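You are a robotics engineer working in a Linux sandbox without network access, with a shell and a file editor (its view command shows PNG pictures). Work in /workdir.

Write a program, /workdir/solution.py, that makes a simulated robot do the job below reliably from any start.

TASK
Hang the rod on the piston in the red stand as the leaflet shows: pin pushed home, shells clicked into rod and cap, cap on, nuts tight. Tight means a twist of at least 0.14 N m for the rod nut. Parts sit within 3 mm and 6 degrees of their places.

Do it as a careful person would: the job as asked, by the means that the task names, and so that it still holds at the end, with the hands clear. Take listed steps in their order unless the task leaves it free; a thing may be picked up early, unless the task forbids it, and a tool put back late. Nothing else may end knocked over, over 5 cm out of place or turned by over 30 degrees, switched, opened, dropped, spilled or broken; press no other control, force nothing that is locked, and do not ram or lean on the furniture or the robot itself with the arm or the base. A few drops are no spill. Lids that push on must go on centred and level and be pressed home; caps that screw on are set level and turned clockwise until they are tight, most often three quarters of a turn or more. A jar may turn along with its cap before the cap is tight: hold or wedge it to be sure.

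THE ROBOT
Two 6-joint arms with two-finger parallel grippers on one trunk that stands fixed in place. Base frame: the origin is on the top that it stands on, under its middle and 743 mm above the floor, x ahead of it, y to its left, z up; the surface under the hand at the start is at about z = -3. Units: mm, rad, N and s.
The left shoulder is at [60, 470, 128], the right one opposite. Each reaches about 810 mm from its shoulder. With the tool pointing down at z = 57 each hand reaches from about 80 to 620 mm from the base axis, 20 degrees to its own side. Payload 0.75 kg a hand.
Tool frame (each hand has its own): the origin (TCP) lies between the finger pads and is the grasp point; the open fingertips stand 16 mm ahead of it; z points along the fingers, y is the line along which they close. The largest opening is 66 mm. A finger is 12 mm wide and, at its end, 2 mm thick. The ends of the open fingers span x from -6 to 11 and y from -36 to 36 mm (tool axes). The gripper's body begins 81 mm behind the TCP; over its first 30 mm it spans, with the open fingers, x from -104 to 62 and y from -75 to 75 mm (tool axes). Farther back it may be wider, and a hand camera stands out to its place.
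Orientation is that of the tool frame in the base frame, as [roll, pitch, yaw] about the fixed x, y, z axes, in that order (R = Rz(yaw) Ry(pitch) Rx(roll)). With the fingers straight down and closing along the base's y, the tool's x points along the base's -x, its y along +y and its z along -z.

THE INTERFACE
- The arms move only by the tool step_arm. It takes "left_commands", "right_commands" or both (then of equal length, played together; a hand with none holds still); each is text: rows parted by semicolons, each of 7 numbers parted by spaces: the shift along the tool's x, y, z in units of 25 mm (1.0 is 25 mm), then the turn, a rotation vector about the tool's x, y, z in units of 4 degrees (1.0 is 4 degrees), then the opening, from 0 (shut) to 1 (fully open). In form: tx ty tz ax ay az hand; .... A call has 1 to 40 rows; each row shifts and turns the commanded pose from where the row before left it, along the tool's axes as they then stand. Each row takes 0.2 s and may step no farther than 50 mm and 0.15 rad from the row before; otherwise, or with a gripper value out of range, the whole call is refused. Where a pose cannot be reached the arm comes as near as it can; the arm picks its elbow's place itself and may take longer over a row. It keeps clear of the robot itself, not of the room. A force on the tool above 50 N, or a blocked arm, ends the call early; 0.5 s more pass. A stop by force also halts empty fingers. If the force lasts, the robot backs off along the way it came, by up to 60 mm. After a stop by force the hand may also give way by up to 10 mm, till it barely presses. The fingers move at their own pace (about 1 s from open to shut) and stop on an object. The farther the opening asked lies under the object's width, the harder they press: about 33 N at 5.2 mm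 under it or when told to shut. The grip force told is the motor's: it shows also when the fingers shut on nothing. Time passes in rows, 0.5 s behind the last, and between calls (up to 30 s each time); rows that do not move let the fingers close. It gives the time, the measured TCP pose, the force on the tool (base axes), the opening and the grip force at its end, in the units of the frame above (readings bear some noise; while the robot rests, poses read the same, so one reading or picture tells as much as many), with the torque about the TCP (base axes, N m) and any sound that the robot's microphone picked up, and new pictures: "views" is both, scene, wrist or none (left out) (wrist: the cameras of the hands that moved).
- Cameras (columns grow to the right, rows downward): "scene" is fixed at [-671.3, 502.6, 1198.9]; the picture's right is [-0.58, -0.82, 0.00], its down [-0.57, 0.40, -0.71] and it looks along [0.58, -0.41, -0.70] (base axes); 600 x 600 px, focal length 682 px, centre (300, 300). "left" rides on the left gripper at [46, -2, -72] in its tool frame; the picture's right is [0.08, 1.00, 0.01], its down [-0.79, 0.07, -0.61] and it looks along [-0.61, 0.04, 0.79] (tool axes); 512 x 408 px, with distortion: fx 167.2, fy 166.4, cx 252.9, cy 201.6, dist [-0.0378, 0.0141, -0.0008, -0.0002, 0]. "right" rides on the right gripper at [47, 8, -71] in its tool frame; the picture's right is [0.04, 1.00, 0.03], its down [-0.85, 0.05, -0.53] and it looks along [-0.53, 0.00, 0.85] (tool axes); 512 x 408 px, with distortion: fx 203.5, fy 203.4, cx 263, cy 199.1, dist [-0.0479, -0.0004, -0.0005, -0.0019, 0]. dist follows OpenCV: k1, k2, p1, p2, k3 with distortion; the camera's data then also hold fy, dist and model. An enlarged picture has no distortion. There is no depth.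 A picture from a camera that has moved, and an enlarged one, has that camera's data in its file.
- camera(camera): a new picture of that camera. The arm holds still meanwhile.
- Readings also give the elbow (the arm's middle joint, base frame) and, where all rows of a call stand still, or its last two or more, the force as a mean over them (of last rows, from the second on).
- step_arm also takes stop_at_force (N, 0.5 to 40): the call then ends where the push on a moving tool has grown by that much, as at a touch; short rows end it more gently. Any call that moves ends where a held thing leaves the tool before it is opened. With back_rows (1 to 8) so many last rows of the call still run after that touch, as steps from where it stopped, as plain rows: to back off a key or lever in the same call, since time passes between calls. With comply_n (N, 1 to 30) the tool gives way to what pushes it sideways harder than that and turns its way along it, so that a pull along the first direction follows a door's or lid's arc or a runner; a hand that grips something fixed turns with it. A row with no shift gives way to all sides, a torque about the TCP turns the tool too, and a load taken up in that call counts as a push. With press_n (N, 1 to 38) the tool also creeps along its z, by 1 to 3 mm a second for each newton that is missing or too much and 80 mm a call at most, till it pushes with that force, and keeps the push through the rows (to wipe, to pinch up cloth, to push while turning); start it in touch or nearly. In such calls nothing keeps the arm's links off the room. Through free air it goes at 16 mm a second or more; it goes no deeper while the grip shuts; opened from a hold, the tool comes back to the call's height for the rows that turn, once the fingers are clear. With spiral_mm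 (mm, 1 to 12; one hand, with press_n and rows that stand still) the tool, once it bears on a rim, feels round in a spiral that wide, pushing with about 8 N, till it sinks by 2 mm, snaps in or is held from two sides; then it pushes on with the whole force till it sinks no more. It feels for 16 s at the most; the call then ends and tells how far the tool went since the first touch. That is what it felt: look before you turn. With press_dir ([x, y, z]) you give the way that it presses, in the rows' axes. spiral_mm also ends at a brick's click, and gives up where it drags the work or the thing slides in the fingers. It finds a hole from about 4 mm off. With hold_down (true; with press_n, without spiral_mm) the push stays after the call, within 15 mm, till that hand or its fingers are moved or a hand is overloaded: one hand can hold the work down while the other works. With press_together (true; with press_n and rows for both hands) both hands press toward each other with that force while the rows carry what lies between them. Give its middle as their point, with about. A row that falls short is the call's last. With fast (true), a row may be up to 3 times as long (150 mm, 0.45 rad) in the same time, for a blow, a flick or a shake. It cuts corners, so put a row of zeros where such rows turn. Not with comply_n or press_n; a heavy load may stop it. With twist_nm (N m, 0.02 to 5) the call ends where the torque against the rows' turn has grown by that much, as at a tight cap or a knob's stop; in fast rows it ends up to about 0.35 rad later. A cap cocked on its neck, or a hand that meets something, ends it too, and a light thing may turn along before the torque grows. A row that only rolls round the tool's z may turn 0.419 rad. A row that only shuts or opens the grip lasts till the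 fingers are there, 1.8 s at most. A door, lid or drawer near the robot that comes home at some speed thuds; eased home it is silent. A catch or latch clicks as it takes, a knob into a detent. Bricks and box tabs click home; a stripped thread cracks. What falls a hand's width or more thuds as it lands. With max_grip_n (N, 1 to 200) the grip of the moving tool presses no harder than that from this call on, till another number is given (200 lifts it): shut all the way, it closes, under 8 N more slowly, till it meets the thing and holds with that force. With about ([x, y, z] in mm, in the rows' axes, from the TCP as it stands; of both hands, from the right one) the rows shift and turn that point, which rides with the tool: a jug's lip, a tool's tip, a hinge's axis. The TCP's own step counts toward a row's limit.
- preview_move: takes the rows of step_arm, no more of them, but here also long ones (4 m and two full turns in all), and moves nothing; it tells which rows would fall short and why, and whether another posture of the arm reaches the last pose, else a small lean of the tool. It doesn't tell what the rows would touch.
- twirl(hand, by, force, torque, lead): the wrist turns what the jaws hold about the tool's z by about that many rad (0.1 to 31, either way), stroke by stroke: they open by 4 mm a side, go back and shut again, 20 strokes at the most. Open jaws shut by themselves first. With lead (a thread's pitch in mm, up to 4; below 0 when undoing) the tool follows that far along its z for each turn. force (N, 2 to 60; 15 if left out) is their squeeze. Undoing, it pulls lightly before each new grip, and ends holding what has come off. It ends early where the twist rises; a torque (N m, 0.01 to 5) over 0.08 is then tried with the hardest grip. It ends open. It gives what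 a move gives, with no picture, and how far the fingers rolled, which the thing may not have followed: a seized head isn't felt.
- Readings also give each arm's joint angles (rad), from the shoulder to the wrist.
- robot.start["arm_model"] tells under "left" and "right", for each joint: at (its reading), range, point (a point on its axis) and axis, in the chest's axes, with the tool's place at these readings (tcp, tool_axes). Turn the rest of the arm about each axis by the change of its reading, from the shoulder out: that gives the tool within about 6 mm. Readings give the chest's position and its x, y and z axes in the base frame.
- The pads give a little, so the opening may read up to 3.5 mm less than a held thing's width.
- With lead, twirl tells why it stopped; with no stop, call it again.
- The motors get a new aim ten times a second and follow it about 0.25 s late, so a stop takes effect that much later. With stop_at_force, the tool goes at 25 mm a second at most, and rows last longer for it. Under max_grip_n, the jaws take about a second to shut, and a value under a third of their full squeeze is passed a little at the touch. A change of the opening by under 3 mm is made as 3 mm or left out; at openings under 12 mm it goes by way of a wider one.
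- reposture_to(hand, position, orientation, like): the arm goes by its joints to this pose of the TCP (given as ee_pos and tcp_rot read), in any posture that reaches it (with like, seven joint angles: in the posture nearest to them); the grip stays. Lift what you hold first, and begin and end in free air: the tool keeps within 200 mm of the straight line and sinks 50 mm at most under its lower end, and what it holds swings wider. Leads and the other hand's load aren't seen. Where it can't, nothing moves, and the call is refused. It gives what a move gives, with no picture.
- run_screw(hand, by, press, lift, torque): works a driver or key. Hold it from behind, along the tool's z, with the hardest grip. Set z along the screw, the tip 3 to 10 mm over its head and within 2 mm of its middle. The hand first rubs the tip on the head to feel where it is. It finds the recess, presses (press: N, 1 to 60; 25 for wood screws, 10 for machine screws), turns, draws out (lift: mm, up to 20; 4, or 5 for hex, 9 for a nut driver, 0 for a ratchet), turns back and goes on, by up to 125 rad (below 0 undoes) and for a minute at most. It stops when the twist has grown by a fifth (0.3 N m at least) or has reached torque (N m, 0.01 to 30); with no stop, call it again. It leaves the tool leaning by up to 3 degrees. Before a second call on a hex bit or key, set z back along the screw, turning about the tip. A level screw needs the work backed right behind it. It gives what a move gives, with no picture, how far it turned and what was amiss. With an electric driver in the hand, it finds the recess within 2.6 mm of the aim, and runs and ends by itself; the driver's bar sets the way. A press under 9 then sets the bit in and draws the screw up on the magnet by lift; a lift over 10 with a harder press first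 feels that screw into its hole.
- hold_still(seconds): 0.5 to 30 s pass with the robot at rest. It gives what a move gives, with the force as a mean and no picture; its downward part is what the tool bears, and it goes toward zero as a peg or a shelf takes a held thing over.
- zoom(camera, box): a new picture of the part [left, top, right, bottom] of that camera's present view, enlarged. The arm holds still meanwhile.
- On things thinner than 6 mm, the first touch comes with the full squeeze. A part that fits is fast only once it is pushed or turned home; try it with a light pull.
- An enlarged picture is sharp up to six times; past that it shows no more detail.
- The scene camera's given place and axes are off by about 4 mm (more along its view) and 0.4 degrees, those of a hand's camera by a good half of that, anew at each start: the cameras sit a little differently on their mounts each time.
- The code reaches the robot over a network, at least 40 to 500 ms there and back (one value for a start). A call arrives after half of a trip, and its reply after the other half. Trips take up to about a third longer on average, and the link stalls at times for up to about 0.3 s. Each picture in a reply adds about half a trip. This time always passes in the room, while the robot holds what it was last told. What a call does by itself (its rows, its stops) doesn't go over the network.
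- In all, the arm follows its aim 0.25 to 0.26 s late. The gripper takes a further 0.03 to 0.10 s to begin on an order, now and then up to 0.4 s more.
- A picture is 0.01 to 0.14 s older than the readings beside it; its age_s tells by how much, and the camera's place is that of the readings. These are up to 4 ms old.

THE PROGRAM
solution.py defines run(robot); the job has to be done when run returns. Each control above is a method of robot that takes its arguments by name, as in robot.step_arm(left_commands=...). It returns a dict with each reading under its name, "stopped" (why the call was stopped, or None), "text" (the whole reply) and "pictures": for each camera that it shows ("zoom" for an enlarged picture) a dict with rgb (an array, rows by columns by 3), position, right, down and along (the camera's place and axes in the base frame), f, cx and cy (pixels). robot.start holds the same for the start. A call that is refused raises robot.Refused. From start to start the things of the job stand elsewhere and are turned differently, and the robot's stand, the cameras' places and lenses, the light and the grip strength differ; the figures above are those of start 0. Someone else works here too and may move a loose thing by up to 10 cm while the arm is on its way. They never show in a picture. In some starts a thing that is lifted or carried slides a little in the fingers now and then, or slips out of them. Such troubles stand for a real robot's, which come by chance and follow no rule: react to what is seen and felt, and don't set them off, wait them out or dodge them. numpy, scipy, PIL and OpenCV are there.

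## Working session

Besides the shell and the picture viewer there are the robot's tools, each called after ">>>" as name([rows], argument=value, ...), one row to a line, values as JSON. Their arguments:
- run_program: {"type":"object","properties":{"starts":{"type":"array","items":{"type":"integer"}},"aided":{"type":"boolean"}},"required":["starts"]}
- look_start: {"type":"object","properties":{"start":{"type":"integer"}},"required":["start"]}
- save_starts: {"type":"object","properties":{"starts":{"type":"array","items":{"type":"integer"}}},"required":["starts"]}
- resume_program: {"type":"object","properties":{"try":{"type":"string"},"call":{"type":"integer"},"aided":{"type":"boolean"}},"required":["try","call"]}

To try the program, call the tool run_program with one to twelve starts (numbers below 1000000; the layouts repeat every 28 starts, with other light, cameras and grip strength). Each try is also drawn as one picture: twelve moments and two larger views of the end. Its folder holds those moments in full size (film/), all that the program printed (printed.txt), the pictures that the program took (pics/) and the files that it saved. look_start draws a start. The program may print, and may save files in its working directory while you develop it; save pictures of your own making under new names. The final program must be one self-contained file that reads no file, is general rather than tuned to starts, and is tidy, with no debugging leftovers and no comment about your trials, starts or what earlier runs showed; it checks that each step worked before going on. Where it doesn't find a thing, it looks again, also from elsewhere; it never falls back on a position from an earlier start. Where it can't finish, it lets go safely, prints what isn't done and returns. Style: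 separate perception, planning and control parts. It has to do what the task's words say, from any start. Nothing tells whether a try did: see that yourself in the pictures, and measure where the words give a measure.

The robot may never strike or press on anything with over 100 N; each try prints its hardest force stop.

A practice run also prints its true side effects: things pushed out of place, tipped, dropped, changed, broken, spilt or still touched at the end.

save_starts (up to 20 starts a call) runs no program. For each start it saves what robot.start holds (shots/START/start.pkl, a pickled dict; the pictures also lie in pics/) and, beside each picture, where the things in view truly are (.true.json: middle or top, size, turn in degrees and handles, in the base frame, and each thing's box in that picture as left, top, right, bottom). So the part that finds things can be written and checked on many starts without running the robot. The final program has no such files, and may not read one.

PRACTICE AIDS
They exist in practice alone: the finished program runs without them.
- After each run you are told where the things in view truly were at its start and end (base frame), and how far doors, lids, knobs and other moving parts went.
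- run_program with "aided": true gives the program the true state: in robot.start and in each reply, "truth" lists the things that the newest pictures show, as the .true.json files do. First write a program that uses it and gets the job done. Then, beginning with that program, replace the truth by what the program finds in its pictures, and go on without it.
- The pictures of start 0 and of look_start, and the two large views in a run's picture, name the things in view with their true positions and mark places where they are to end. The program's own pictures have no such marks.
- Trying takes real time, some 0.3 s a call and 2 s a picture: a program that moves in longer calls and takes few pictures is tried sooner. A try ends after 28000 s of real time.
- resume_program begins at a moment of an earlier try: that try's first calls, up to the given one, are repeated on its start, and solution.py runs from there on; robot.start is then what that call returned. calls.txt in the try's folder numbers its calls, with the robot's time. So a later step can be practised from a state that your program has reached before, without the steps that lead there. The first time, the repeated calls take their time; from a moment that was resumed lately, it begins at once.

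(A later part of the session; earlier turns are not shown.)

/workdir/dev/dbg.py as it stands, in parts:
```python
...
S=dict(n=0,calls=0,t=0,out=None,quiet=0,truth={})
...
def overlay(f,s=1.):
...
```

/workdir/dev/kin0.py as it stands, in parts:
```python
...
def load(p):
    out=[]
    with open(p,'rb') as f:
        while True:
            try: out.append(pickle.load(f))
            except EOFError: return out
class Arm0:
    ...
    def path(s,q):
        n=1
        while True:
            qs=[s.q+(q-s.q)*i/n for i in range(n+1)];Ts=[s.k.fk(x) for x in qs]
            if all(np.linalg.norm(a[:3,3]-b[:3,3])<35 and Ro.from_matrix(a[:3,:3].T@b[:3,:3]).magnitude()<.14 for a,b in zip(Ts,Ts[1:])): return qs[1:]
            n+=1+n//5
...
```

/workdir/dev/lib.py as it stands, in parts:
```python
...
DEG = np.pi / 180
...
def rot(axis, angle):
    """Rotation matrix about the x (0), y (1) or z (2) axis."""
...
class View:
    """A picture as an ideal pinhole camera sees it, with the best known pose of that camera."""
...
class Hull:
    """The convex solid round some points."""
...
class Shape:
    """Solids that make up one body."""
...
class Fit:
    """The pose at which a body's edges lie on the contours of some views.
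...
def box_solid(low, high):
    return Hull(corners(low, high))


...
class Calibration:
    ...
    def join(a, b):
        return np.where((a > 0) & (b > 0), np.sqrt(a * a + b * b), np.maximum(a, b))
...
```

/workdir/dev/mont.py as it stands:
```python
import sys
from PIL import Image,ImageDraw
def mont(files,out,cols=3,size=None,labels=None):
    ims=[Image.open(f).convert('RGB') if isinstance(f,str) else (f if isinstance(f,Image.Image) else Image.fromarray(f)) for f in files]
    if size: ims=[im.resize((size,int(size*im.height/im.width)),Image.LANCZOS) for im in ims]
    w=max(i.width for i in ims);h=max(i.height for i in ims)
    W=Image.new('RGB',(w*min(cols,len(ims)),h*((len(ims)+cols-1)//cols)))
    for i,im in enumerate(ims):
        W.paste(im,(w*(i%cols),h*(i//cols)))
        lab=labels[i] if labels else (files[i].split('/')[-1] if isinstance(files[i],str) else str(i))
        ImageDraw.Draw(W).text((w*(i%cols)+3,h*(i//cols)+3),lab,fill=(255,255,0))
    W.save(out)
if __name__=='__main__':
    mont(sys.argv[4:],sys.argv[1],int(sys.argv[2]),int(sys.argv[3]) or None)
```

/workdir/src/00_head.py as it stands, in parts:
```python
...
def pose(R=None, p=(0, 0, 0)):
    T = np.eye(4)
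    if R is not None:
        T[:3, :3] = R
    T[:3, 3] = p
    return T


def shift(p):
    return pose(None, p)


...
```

```bash
cd /workdir && ls runs | tail -5; for d in runs/012_start*; do echo $d; ls $d | head -40; cat $d/out.txt | head -40; done
```

```text
011_start26
011_start4
012_start1
012_start4
012_start9
runs/012_start1
calls.txt
ck_cal.pkl
film
film.png
fit001.jpg
fit002.jpg
fit003.jpg
fit004.jpg
log.pkl
out.txt
pics
printed.txt
solution.py
[15 24s c2] fit1 find_fingertips sc 0.48 [129] [ 3.26 1. -0.54 0.36 -0.03 -0.26] sl [0.01]
[17 27s c2] fit2 find_fingertips sc 0.69 [125] [ 1.66 0.2 -4.62 0.24 -0. 0.03] sl [0.01]
[17 27s c2] cal rejected left [ 8.29 0.98 -23.08]
[35 78s c5] fit3 find_fingertips sc 0.58 [129] [1.63 1.16 0.35 0.08 0.12 0.08] sl [0.01]
[37 80s c5] fit4 find_fingertips sc 0.60 [149] [ 0.12 -0.03 -0.41 -0.04 0.02 -0.05] sl [0.]
[50 123s c25] z -2.88 20
[50 123s c25] left [-0.66 0.3 0.24 0.39 -0.77 0.8 -0.87 -0.1 0.22 -0.1 0.08 -0.02 -0. -0.05 -0.28 -1.02 -0.67 -0.1 -0.86 0.98 1.35 -0.78 0.53 0.77]
[50 123s c25] right [-1.44 -0.08 -0.17 0.9 -0.38 1.64 1.09 0.02 -0.27 0.48 -0.11 -0.33 0. -0.01 0.03 -0.65 -0.19 0.17 -0.41 0.77 0.44 0.09 -0.38 -0.12]
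[51 123s c25] CHECKPOINT cal call 51
runs/012_start4
calls.txt
ck_cal.pkl
film
film.png
fit001.jpg
fit002.jpg
fit003.jpg
fit004.jpg
log.pkl
out.txt
pics
printed.txt
solution.py
[15 32s c2] fit1 find_fingertips sc 0.57 [131] [ 1.44 -0.9 -1.29 0.03 0. -0.03] sl [0.]
[17 35s c2] fit2 find_fingertips sc 0.53 [154] [ 0.02 0.05 -0.22 0.09 -0. 0.05] sl [0.]
[20 40s c3] cal rejected left [-1.16 -0.21 2.75 9.12 -9.5 -9.85]
[29 77s c4] cal rejected left [ -2.1 -0.35 0.8 8.13 -14.26 -20.01]
[35 94s c5] fit3 find_fingertips sc 0.51 [140] [ 1.72 0.49 2.67 -0. 0.26 0.13] sl [0.01]
[37 97s c5] fit4 find_fingertips sc 0.59 [144] [ 0.01 -0.02 -0.07 -0.25 0.07 0.02] sl [0.01]
[50 147s c21] z 1.90 18
[50 147s c21] left [ 0.62 -0.31 0.19 -0.45 -1.24 0.75 0.15 -0.01 -0.45 0.11 0. -0.25 -0. 0.03 0.46 0.27 -0.27 0.15 0.37 0.02 0.95 -0.62 0.34 0.21]
[50 147s c21] right [-1.58 -0.35 -0.12 1.6 -0.86 0.45 -0.49 0.02 -0.73 -0.05 0. -0.1 -0. 0.04 -0.09 0.37 -0.38 -0.02 0.14 1.11 -0.59 -1.41 -0.52 -0.55]
[51 147s c21] CHECKPOINT cal call 51
runs/012_start9
calls.txt
ck_cal.pkl
film
film.png
fit001.jpg
fit002.jpg
fit003.jpg
fit004.jpg
log.pkl
out.txt
pics
printed.txt
solution.py
[15 28s c2] fit1 find_fingertips sc 0.64 [129] [ 0.65 0.64 0.24 -0.24 0.01 -0.08] sl [0.01]
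[17 30s c2] fit2 find_fingertips sc 0.63 [147] [ 0.07 0.1 -0.38 0.04 -0.15 0.14] sl [0.]
[35 83s c5] fit3 find_fingertips sc 0.67 [112] [ 1.29 1.39 -5.89 -0.09 0.07 0.09] sl [0.]
[37 85s c5] fit4 find_fingertips sc 0.59 [150] [-0.12 0.01 -0.01 -0.15 0.09 0.17] sl [0.01]
[50 128s c26] z -1.16 20
[50 128s c26] left [ 0.65 -0.03 -0.07 -0.72 0.42 0.09 0.64 -0.02 -0.47 0.37 0.13 -0. 0. 0.02 0.08 -0.38 -0.17 0.01 -0.24 0.46 0.2 0.8 -0.36 -0.26]
[50 128s c26] right [-1.12 -0.93 0.51 0.91 0.13 -0.71 -0.49 0.14 -0.74 -0.18 0.3 -0.09 0. -0. 0.29 0.08 0.07 0.09 -0.51 -1.29 2.72 -0.48 -0.44 -0.37]
[51 128s c26] CHECKPOINT cal call 51
```

```bash
cd /workdir && python3 dev/mont.py view/a.png 3 520 runs/012_start1/fit00[1-4].jpg runs/012_start9/fit00[3-4].jpg && python3 -c "
import pickle,sys
sys.path.insert(0,'dev')
from dbg import *
c,_,_,_=pickle.load(open('runs/012_start4/ck_cal.pkl','rb'))
for t in c.truth: print(t)
"
```

```text
{'name': 'studded rod', 'centre': [174.0, 174.0, 10.0], 'size': [22.0, 75.0, 169.0], 'yaw': 167.0, 'tilt': 90, 'foot_top_z': [-1.0, 21.0]}
{'name': 'wrist pin', 'centre': [183.0, 309.0, 21.0], 'size': [19.0, 19.0, 59.0], 'yaw': -92.0, 'tilt': 90, 'foot_top_z': [12.0, 31.0]}
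{'name': 'rod cap', 'centre': [302.0, 42.0, 15.0], 'size': [21.0, 75.0, 31.0], 'yaw': -147.0, 'tilt': 0, 'foot_top_z': [0.0, 30.0]}
{'name': 'bearing shell', 'centre': [180.0, -243.0, 11.0], 'size': [19.0, 45.0, 22.0], 'yaw': 28.0, 'tilt': 0, 'foot_top_z': [0.0, 22.0]}
{'name': 'bearing shell', 'centre': [172.0, -330.0, 11.0], 'size': [19.0, 45.0, 22.0], 'yaw': -123.0, 'tilt': 0, 'foot_top_z': [0.0, 22.0]}
{'name': 'rod nut', 'centre': [347.0, -216.0, 5.0], 'size': [13.0, 15.0, 12.0], 'yaw': 68.0, 'tilt': 0, 'foot_top_z': [0.0, 11.0]}
{'name': 'rod nut', 'centre': [244.0, -318.0, 5.0], 'size': [13.0, 15.0, 12.0], 'yaw': 40.0, 'tilt': 0, 'foot_top_z': [0.0, 11.0]}
{'name': 'leaflet', 'centre': [495.0, 219.0, 133.0], 'size': [422.0, 194.0, 267.0], 'yaw': -91.0, 'tilt': 0, 'foot_top_z': [0.0, 266.0]}
```

View /workdir/view/a.png

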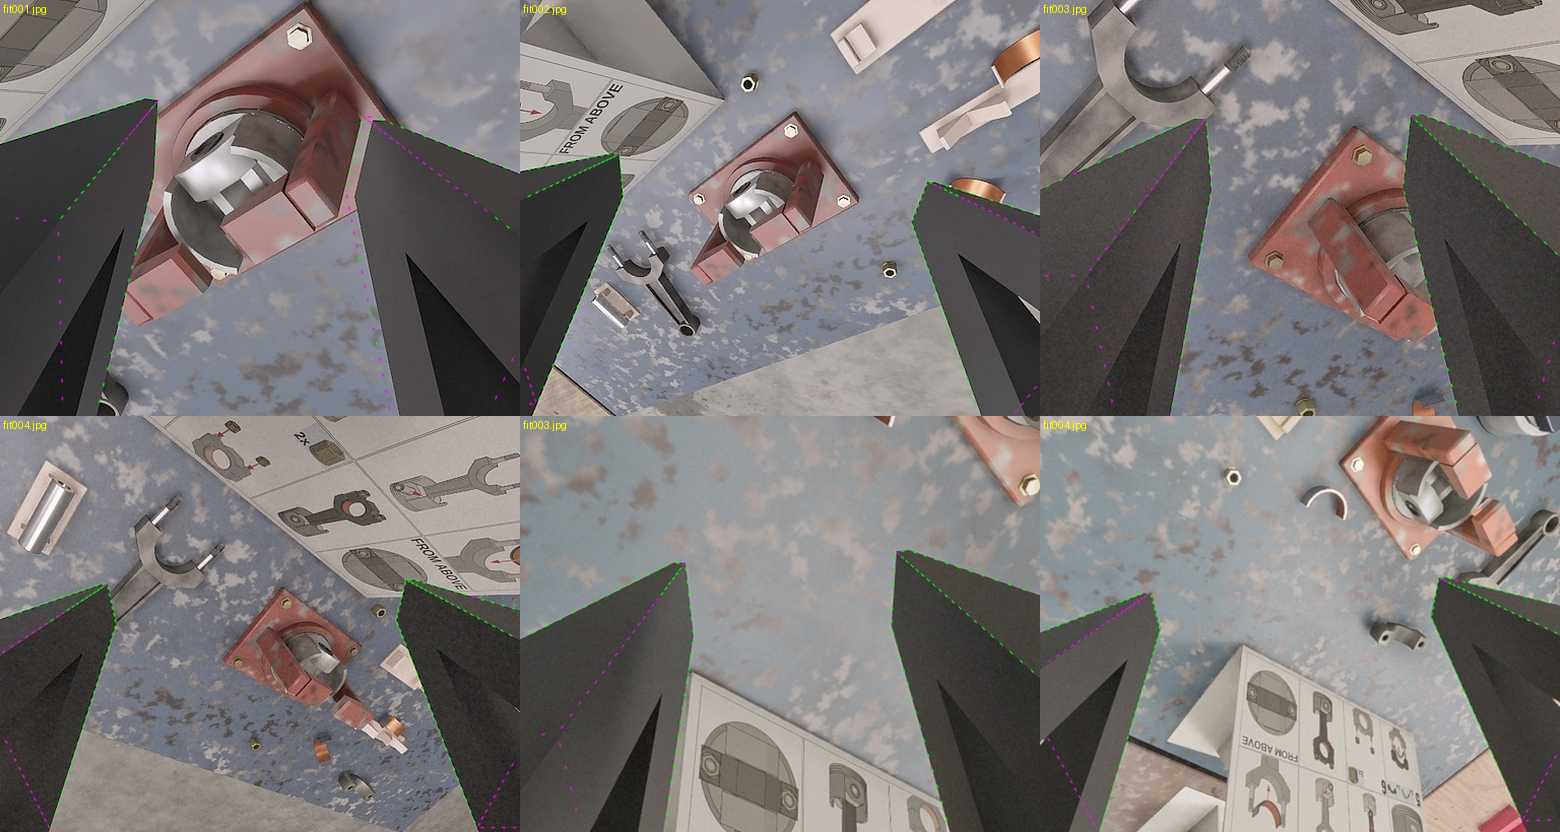

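View /workdir/runs/012_start4/film.png

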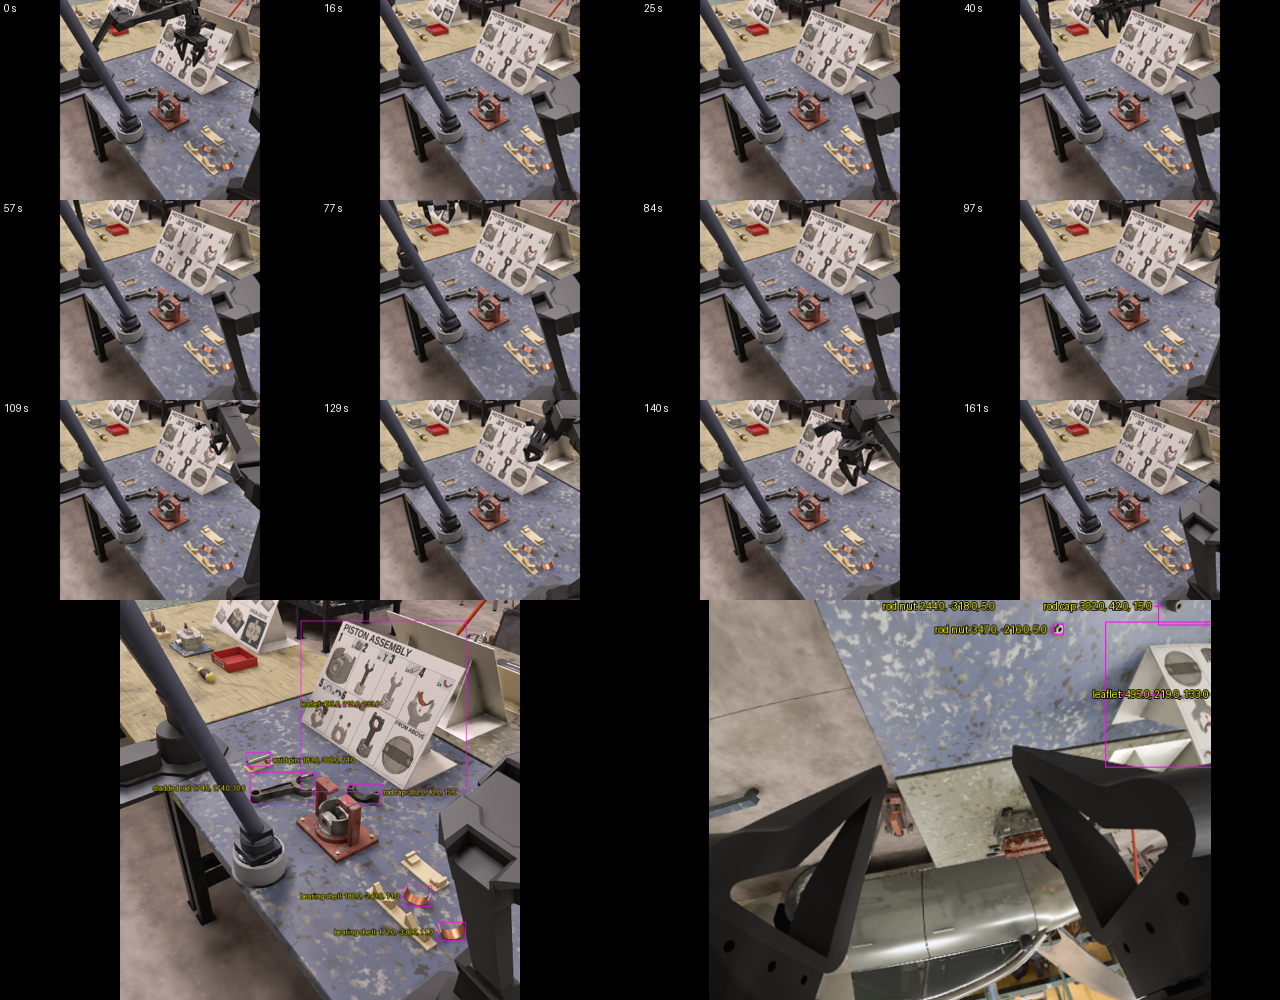

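```bash
cd /workdir && cat shots/4/pics/*scene.true.json | python3 -c "
import json,sys
d=json.load(sys.stdin)
for t in (d if isinstance(d,list) else d.get('things',d)): print(t)
"; ls shots/4/pics runs/012_start4/pics | head -80; cat dev/mont.py dev/rect.py
```

```text
{'name': 'studded rod', 'centre': [174.0, 174.0, 10.0], 'size': [22.0, 75.0, 169.0], 'yaw': 167.0, 'tilt': 90, 'foot_top_z': [-1.0, 21.0], 'box': [195, 258, 293, 305]}
{'name': 'wrist pin', 'centre': [183.0, 309.0, 21.0], 'size': [19.0, 19.0, 59.0], 'yaw': -92.0, 'tilt': 90, 'foot_top_z': [12.0, 31.0], 'box': [189, 228, 225, 249]}
{'name': 'rod cap', 'centre': [302.0, 42.0, 15.0], 'size': [21.0, 75.0, 31.0], 'yaw': -147.0, 'tilt': 0, 'foot_top_z': [0.0, 30.0], 'box': [340, 276, 391, 305]}
{'name': 'bearing shell', 'centre': [180.0, -243.0, 11.0], 'size': [19.0, 45.0, 22.0], 'yaw': 28.0, 'tilt': 0, 'foot_top_z': [0.0, 22.0], 'box': [425, 428, 467, 459]}
{'name': 'bearing shell', 'centre': [172.0, -330.0, 11.0], 'size': [19.0, 45.0, 22.0], 'yaw': -123.0, 'tilt': 0, 'foot_top_z': [0.0, 22.0], 'box': [476, 482, 521, 510]}
{'name': 'rod nut', 'centre': [347.0, -216.0, 5.0], 'size': [13.0, 15.0, 12.0], 'yaw': 68.0, 'tilt': 0, 'foot_top_z': [0.0, 11.0], 'box': [511, 371, 524, 385]}
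{'name': 'rod nut', 'centre': [244.0, -318.0, 5.0], 'size': [13.0, 15.0, 12.0], 'yaw': 40.0, 'tilt': 0, 'foot_top_z': [0.0, 11.0], 'box': [523, 455, 537, 471]}
{'name': 'bare piston', 'centre': [181.0, -12.0, 38.0], 'size': [75.0, 75.0, 53.0], 'yaw': 178.0, 'tilt': 0, 'foot_top_z': [11.0, 65.0], 'box': [298, 297, 342, 356]}
{'name': 'leaflet', 'centre': [495.0, 219.0, 133.0], 'size': [422.0, 194.0, 267.0], 'yaw': -91.0, 'tilt': 0, 'foot_top_z': [0.0, 266.0], 'box': [271, 44, 519, 287]}
runs/012_start4/pics:
000_left.json
000_left.png
000_right.json
000_right.png
000_scene.json
000_scene.png
007_zoom.json
007_zoom.png
008_zoom.json
008_zoom.png
009_zoom.json
009_zoom.png
010_zoom.json
010_zoom.png
011_zoom.json
011_zoom.png
012_zoom.json
012_zoom.png
015_left.json
015_left.png
019_zoom.json
019_zoom.png
021_zoom.json
021_zoom.png
022_left.json
022_left.png
025_left.json
025_left.png
028_left.json
028_left.png
031_left.json
031_left.png
035_left.json
035_left.png
038_left.json
038_left.png
042_right.json
042_right.png
046_zoom.json
046_zoom.png
049_zoom.json
049_zoom.png
050_right.json
050_right.png
053_right.json
053_right.png
056_right.json
056_right.png
059_right.json
059_right.png
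063_right.json
063_right.png
066_right.json
066_right.png
068_scene.json
068_scene.png

shots/4/pics:
000_left.json
000_left.png
000_left.true.json
000_right.json
000_right.png
000_right.true.json
000_scene.json
000_scene.png
000_scene.true.json
import sys
from PIL import Image,ImageDraw
def mont(files,out,cols=3,size=None,labels=None):
    ims=[Image.open(f).convert('RGB') if isinstance(f,str) else (f if isinstance(f,Image.Image) else Image.fromarray(f)) for f in files]
    if size: ims=[im.resize((size,int(size*im.height/im.width)),Image.LANCZOS) for im in ims]
    w=max(i.width for i in ims);h=max(i.height for i in ims)
    W=Image.new('RGB',(w*min(cols,len(ims)),h*((len(ims)+cols-1)//cols)))
    for i,im in enumerate(ims):
        W.paste(im,(w*(i%cols),h*(i//cols)))
        lab=labels[i] if labels else (files[i].split('/')[-1] if isinstance(files[i],str) else str(i))
        ImageDraw.Draw(W).text((w*(i%cols)+3,h*(i//cols)+3),lab,fill=(255,255,0))
    W.save(out)
if __name__=='__main__':
    mont(sys.argv[4:],sys.argv[1],int(sys.argv[2]),int(sys.argv[3]) or None)
import sys,pickle;sys.path.insert(0,'/workdir/dev')
from lib import *
from mont import mont
def rect(v,P,x0,x1,y0,y1,s=6,g=10):
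    """plane P's (x,y); x to the right, y up"""
    W,H=int((x1-x0)*s),int((y1-y0)*s)
    A=np.array([[1/s,0,x0],[0,-1/s,y1],[0,0,0],[0,0,1]])
    im=cv2.warpPerspective(v.rgb,v.K@(inv(v.T)@P)[:3]@A,(W,H),flags=cv2.INTER_CUBIC|cv2.WARP_INVERSE_MAP)
    im=(255*(im/255.)**.7).astype(np.uint8);ov=im.copy()
    for x in range(int(np.ceil(x0/g))*g,int(x1)+1,g): cv2.line(ov,(int(round((x-x0)*s)),0),(int(round((x-x0)*s)),H),(0,255,0),1)
    for y in range(int(np.ceil(y0/g))*g,int(y1)+1,g): cv2.line(ov,(0,int(round((y1-y)*s))),(W,int(round((y1-y)*s))),(0,255,0),1)
    im=cv2.addWeighted(im,.7,ov,.3,0)
    for x in range(int(np.ceil(x0/g))*g,int(x1)+1,g): cv2.putText(im,str(x),(int((x-x0)*s)+1,H-3),0,.35,(255,255,0))
    for y in range(int(np.ceil(y0/g))*g,int(y1)+1,g): cv2.putText(im,str(y),(1,int((y1-y)*s)-1),0,.35,(255,255,0))
    return im
def tri(obs):
    A=np.zeros((3,3));b=np.zeros(3)
    for v,uv in obs:
        d=unit(v.T[:3,:3]@v.rays(uv));M=np.eye(3)-np.outer(d,d);A+=M;b+=M@v.T[:3,3]
    p=np.linalg.solve(A,b);return p,max(norm(v.project(p)-uv) for v,uv in obs)
```

```bash
cd /workdir && ls runs; ls view | head -80; python3 dev/mont.py view/a.png 3 600 runs/012_start4/pics/012_zoom.png runs/012_start4/pics/031_left.png runs/012_start4/pics/059_right.png runs/012_start9/pics/012_zoom.png runs/012_start1/pics/008_zoom.png runs/012_start1/pics/000_scene.png
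```

```text
003_start4
004_start4
005_start4
006_start12
006_start4
006_start8
007_start4
008_start4
009_start15
009_start22
010_start26
010_start4
011_start26
011_start4
012_start1
012_start4
012_start9
a.png
b.png
ov0.png
ov1.png
ov2.png
ov3.png
ov4.png
```

View /workdir/view/a.png

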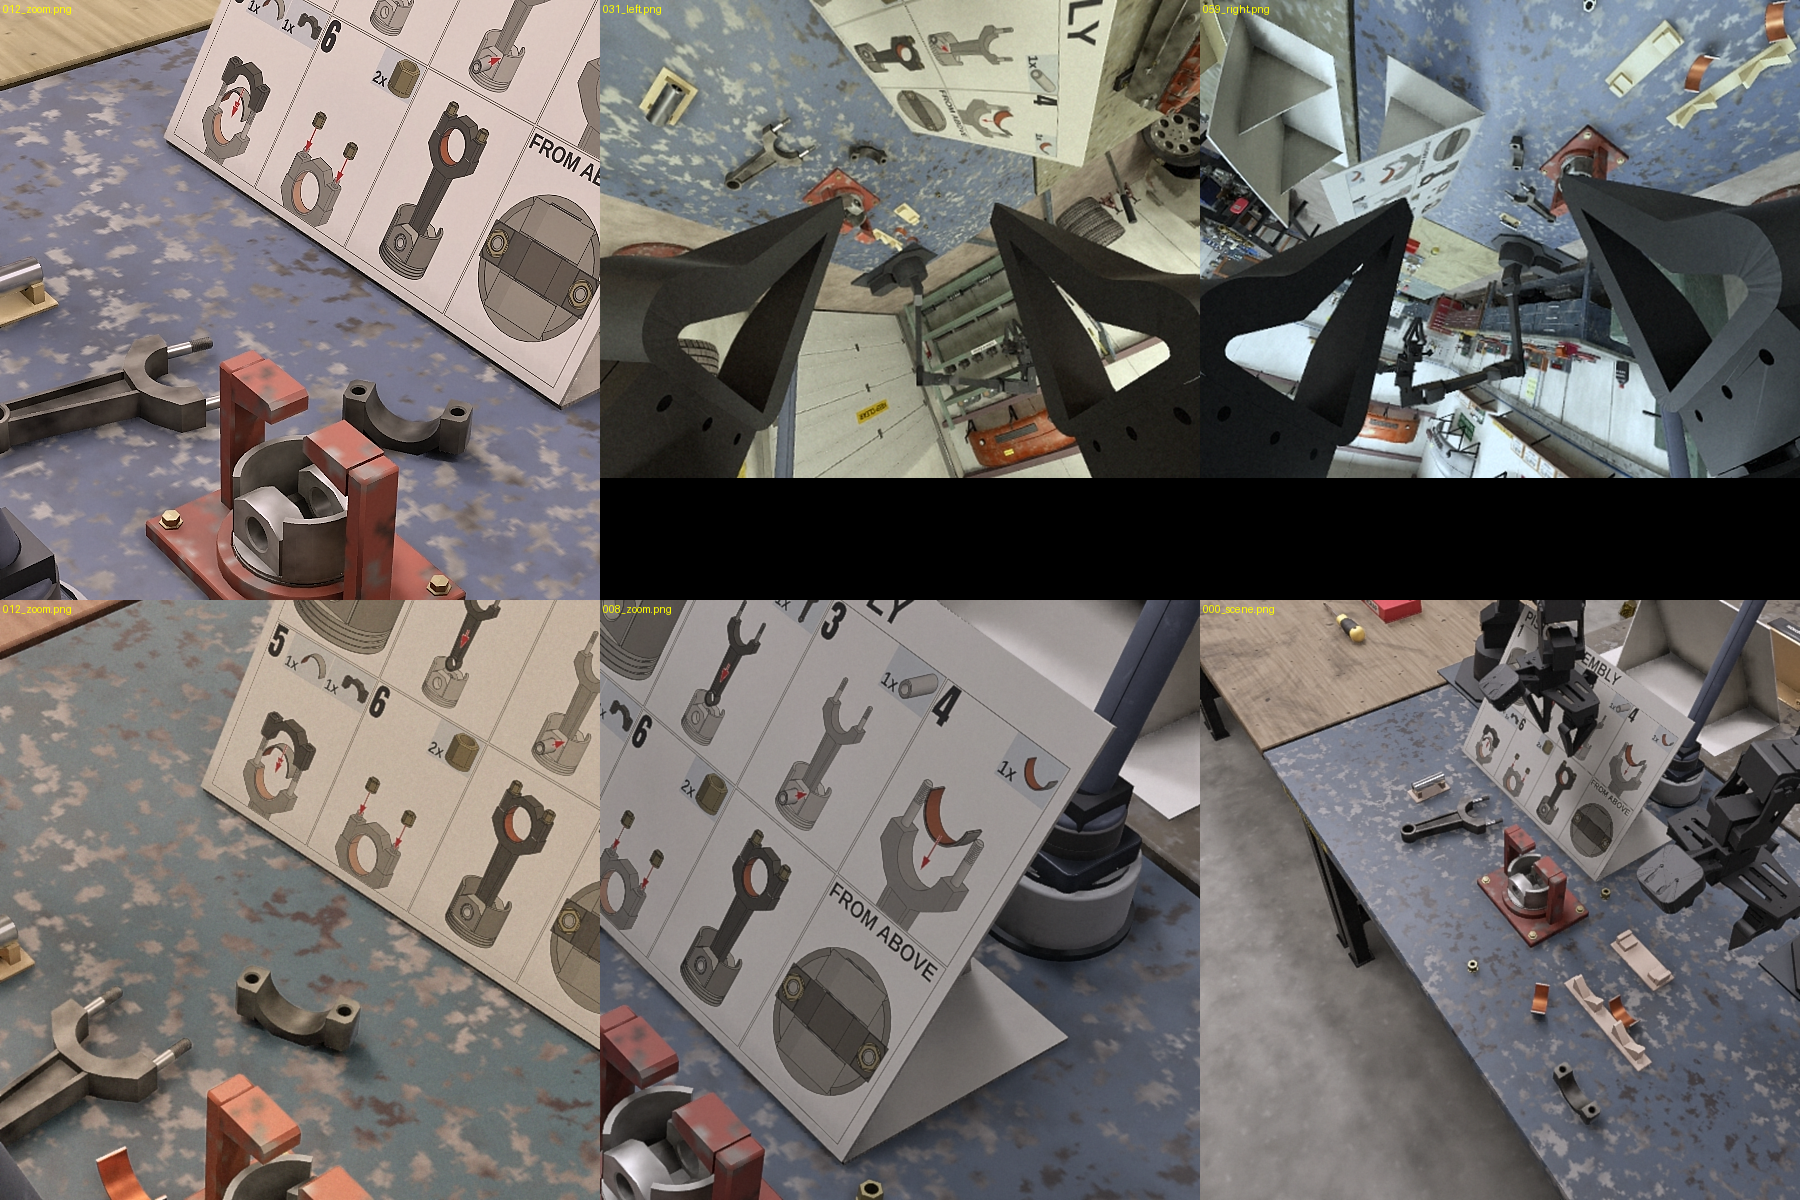

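```bash
cd /workdir && cat > dev/t7.py <<'E'
from dbg import *
from mont import mont
import json
ims=[]
for n in (4,9,1,12):
    s=pickle.load(open(f'/workdir/shots/{n}/start.pkl','rb'));v=View(s['pictures']['scene'])
    t=[t for t in (lambda d:d if isinstance(d,list) else d['things'])(json.load(open(f'/workdir/shots/{n}/pics/000_scene.true.json'))) if t['name']=='leaflet'][0]
    W,D,H=t['size'];T=pose(rot(2,(t['yaw']+90)*DEG),[*t['centre'][:2],t['foot_top_z'][0]])@shift([-D/2,0,0])
    print(t['size'],D/W,H/W)
    best=[]
    for lean in (.3,.35,.4,.43,.459):
        sh=Shape(Hull([(x,y,z) for x,z in ((0,0),(2,0),(lean*W,H),(lean*W+2,H)) for y in (-W/2,W/2)]),box_solid((0,-W/2,0),(D,W/2,1)))
        S['quiet']=1
        f=Fit(sh,[v],T,[4,4,3,.005,.005,.01]);best.append((f.score,lean,f))
    print([(round(b[0],2),b[1]) for b in best]);ims.append(overlay(max(best)[2],2))
mont(ims,'/workdir/view/a.png',4)
E
cd dev && python3 t7.py
```

```text
[422.0, 194.0, 267.0] 0.4597156398104265 0.6327014218009479
[(np.float64(0.4), 0.3), (np.float64(0.48), 0.35), (np.float64(0.24), 0.4), (np.float64(0.39), 0.43), (np.float64(0.19), 0.459)]
[388.0, 178.0, 245.0] 0.4587628865979381 0.6314432989690721
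[(np.float64(0.41), 0.3), (np.float64(0.51), 0.35), (np.float64(0.41), 0.4), (np.float64(0.36), 0.43), (np.float64(0.36), 0.459)]
[412.0, 189.0, 260.0] 0.4587378640776699 0.6310679611650486
[(np.float64(0.39), 0.3), (np.float64(0.53), 0.35), (np.float64(0.38), 0.4), (np.float64(0.37), 0.43), (np.float64(0.35), 0.459)]
[396.0, 181.0, 250.0] 0.45707070707070707 0.6313131313131313
[(np.float64(0.4), 0.3), (np.float64(0.42), 0.35), (np.float64(0.43), 0.4), (np.float64(0.39), 0.43), (np.float64(0.38), 0.459)]
```

View /workdir/view/a.png

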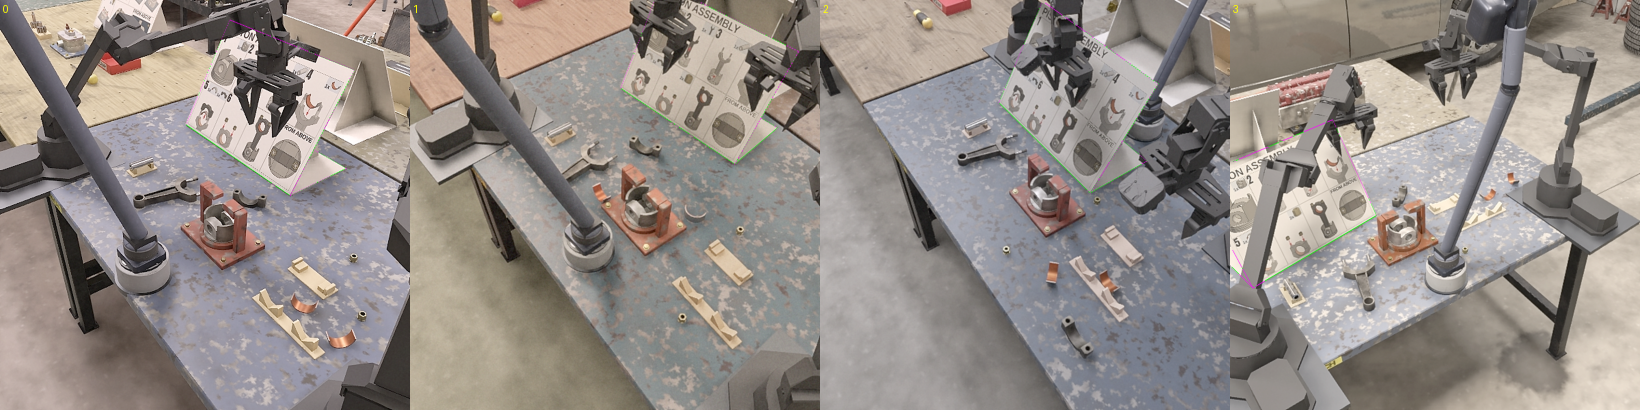

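```bash
cd /workdir && python3 - <<'E'
import json,pickle,numpy as np
for n in range(28):
    if n==6: continue
    s=pickle.load(open(f'shots/{n}/start.pkl','rb'))
    d=json.load(open(f'shots/{n}/pics/000_scene.true.json'));d=d if isinstance(d,list) else d['things']
    print(n,np.round(s['pictures']['scene']['position']).astype(int),' '.join('%s(%d,%d,%d t%d)'%(t['name'].split()[-1][:2],*t['centre'],t['tilt']) for t in d if t['name'].split()[-1] in('shell','nut','cap','piston')),len(d))
E
```

```text
0 [-671  503 1199] ca(-4,-275,12 t0) sh(296,-198,8 t0) sh(288,-338,8 t0) nu(154,-131,3 t0) nu(46,-130,3 t0) 9
1 [804 594 844] ca(528,372,11 t0) sh(484,234,7 t0) sh(398,317,7 t0) nu(529,126,1 t0) nu(273,130,1 t0) pi(377,69,36 t0) 9
2 [-263 -487  957] ca(13,-347,14 t0) sh(341,-205,10 t0) sh(275,-347,10 t0) nu(284,-129,5 t0) nu(183,-190,5 t0) 9
3 [-138 -494  932] ca(306,60,8 t0) sh(130,-106,3 t0) sh(64,-335,3 t0) nu(249,-233,-2 t0) nu(199,-255,-2 t0) pi(178,32,31 t0) 9
4 [-301 -600  673] ca(302,42,15 t0) sh(180,-243,11 t0) sh(172,-330,11 t0) nu(347,-216,5 t0) nu(244,-318,5 t0) pi(181,-12,38 t0) 9
5 [ -509 -1020  1425] ca(375,-149,13 t0) sh(252,-15,9 t0) sh(56,-325,9 t0) nu(359,21,4 t0) nu(314,-363,4 t0) 9
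7 [-175 -546  709] ca(312,-67,6 t0) sh(197,80,14 t0) sh(63,-194,0 t90) nu(157,-122,-4 t0) nu(266,-92,-4 t0) pi(161,18,30 t0) 9
8 [-608  633 1486] ca(381,-97,14 t0) sh(293,-31,9 t0) sh(325,-209,9 t0) nu(278,62,4 t0) nu(350,-361,4 t0) pi(176,16,37 t0) 9
9 [-288 -430  824] ca(277,133,12 t0) sh(107,89,8 t3) sh(225,-81,6 t90) nu(274,-172,3 t0) nu(40,-234,3 t0) pi(140,-14,37 t0) 9
10 [-302  709  784] ca(399,-263,10 t0) sh(296,-94,6 t0) sh(305,-28,6 t0) nu(262,-267,1 t0) nu(188,-123,1 t0) pi(158,24,33 t0) 9
11 [-255  475 1017] ca(297,-228,5 t0) sh(212,-510,1 t0) sh(113,-222,1 t0) nu(289,-69,-4 t0) nu(54,-172,-4 t0) pi(142,-80,28 t0) 9
12 [-711  559  928] ca(336,-87,12 t0) sh(189,-305,8 t0) sh(203,-424,8 t0) nu(47,-100,2 t0) pi(176,11,37 t0) 8
13 [-386 -535  740] ca(305,59,13 t0) sh(262,-71,9 t4) sh(210,-350,9 t0) nu(366,-87,3 t0) nu(370,35,3 t0) pi(180,38,37 t0) 9
14 [-550  871 1572] ca(56,-158,16 t0) sh(163,-265,11 t0) sh(218,-482,11 t0) nu(312,-261,6 t0) nu(198,-338,6 t0) pi(158,-49,40 t0) 10
15 [ -61 -520  836] ca(228,-123,15 t0) sh(295,-262,10 t0) sh(178,-241,10 t4) nu(56,-311,5 t0) nu(244,-60,5 t0) pi(151,-28,38 t0) 9
16 [-383  709  662] ca(269,-75,16 t0) sh(274,78,11 t4) sh(206,-446,11 t4) nu(259,-256,6 t0) nu(287,-330,6 t0) 8
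17 [-298 -468  778] ca(49,-142,11 t0) sh(244,-94,7 t0) sh(311,-39,7 t0) nu(304,-100,1 t0) nu(334,-123,1 t0) pi(157,-18,33 t0) 9
18 [-1040   845  1215] ca(20,-214,12 t0) sh(323,-331,7 t0) sh(104,-305,7 t4) nu(94,30,2 t0) nu(267,3,2 t0) pi(172,19,34 t0) 10
19 [ -284 -1007  1001] ca(25,-118,7 t0) sh(300,-291,3 t0) sh(77,-298,3 t0) nu(249,-304,-2 t0) nu(195,-390,-2 t0) 9
20 [-117  603  921] ca(271,-38,10 t0) sh(80,-75,19 t0) sh(237,-260,6 t0) nu(151,-280,0 t0) nu(133,-352,0 t0) 9
21 [-333  604  840] ca(234,-127,7 t0) sh(88,-168,1 t90) sh(190,-329,3 t0) nu(203,-443,-2 t0) nu(405,-236,-2 t0) 9
22 [-319 -778 1062] ca(196,-194,8 t0) sh(409,25,3 t0) sh(201,-306,3 t0) nu(77,-354,-2 t0) nu(353,29,-2 t0) pi(182,-7,31 t0) 9
23 [-395  589  748] ca(284,38,12 t0) sh(75,-114,9 t0) sh(72,-295,9 t0) nu(1,-225,4 t0) nu(169,-128,4 t0) pi(173,-7,35 t0) 9
24 [-1020  -752  1132] ca(328,-22,7 t0) sh(109,115,1 t90) sh(162,-346,3 t0) nu(132,-235,-3 t0) nu(323,-319,-3 t0) pi(175,20,30 t0) 9
25 [ -268 -1035  1485] ca(305,-47,7 t0) sh(343,-229,2 t0) sh(248,-437,2 t0) nu(307,-158,-3 t0) nu(403,-146,-3 t0) pi(171,-10,30 t0) 9
26 [-318 -476  598] ca(331,-187,14 t0) sh(181,-139,10 t4) sh(275,-11,10 t0) nu(310,8,4 t0) nu(176,-99,4 t0) pi(165,22,39 t0) 9
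27 [ -59  134 1061] ca(403,-204,8 t0) sh(245,-376,4 t0) sh(207,-166,4 t0) nu(132,94,-2 t0) nu(240,-296,-2 t0) pi(182,3,31 t0) 9
```

>>> save_starts(starts=[37,35])

```text
shots/37: start.pkl, pics/000_scene.true.json, pics/000_right.true.json, pics/000_left.true.json
shots/35: start.pkl, pics/000_scene.true.json, pics/000_right.true.json, pics/000_left.true.json
```

```bash
cd /workdir && python3 - <<'E'
import json,pickle,numpy as np
for n in (9,37,7,35):
    s=pickle.load(open(f'shots/{n}/start.pkl','rb'))
    d=json.load(open(f'shots/{n}/pics/000_scene.true.json'));d=d if isinstance(d,list) else d['things']
    print(n,np.round(s['pictures']['scene']['position']).astype(int),s['pictures']['scene']['f'],' '.join('%s(%d,%d,%d y%d t%d s%d)'%(t['name'].split()[-1][:2],*t['centre'],t['yaw'],t['tilt'],max(t['size'])) for t in d ),len(d))
    for h in ('left','right'):
        p=s['pictures'][h];print('   ',p['f'],p['rgb'].shape,np.round(np.array(p['position'])-s[h+'_ee_pos']),np.round(p['along'],2))
print([t['name'] for t in (lambda d:d if isinstance(d,list) else d['things'])(json.load(open(f'shots/14/pics/000_scene.true.json')))])
E
```

```text
9 [-288 -430  824] 688.0 ro(119,185,8 y-176 t90 s179) pi(148,306,19 y-93 t90 s63) ca(277,133,12 y-156 t0 s79) sh(107,89,8 y172 t3 s48) sh(225,-81,6 y-11 t90 s48) nu(274,-172,3 y-53 t0 s16) nu(40,-234,3 y138 t0 s16) le(486,165,119 y-86 t0 s388) pi(140,-14,37 y177 t0 s79) 9
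    165.6 (408, 512, 3) [-45.  -8.  72.] [ 0.57 -0.02 -0.82]
    200.4 (408, 512, 3) [-48.  -0.  75.] [ 0.56 -0.04 -0.83]
37 [-159 -562  781] 632.7 ro(119,185,8 y-176 t90 s179) pi(148,306,19 y-93 t90 s63) ca(277,133,12 y-156 t0 s79) sh(111,91,8 y-169 t3 s48) sh(221,-84,6 y-122 t90 s48) nu(274,-172,3 y-53 t0 s16) nu(40,-234,3 y138 t0 s16) pi(140,-14,37 y177 t0 s79) le(486,165,119 y-86 t0 s388) 9
    193.6 (408, 512, 3) [-49.  -1.  72.] [ 0.51  0.08 -0.86]
    156.0 (408, 512, 3) [-48.   1.  75.] [ 0.56 -0.03 -0.83]
7 [-175 -546  709] 681.5 ro(72,173,1 y-174 t90 s174) pi(175,338,12 y-94 t90 s61) ca(312,-67,6 y0 t0 s77) sh(197,80,14 y41 t0 s47) sh(63,-194,0 y-78 t90 s47) nu(157,-122,-4 y-64 t0 s15) nu(266,-92,-4 y-162 t0 s15) pi(161,18,30 y176 t0 s77) le(411,305,114 y-88 t0 s394) 9
    174.4 (408, 512, 3) [-47.  -6.  71.] [ 0.53  0.08 -0.84]
    170.5 (408, 512, 3) [-49.  10.  71.] [ 0.58 -0.03 -0.82]
35 [-244 -322  888] 550.1 ro(72,173,1 y-174 t90 s174) pi(175,338,12 y-94 t90 s61) ca(312,-67,6 y0 t0 s77) sh(197,80,14 y41 t0 s47) sh(62,-191,0 y-103 t90 s47) nu(157,-122,-4 y-64 t0 s15) nu(266,-92,-4 y-162 t0 s15) le(411,305,114 y-88 t0 s394) pi(161,18,30 y176 t0 s77) 9
    159.1 (408, 512, 3) [-49.  -3.  71.] [ 0.63 -0.01 -0.78]
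    158.2 (408, 512, 3) [-48.   0.  71.] [ 0.5  -0.08 -0.86]
['studded rod', 'wrist pin', 'rod cap', 'bearing shell', 'bearing shell', 'rod nut', 'rod nut', 'leaflet', 'bare piston', 'lead chart']
```

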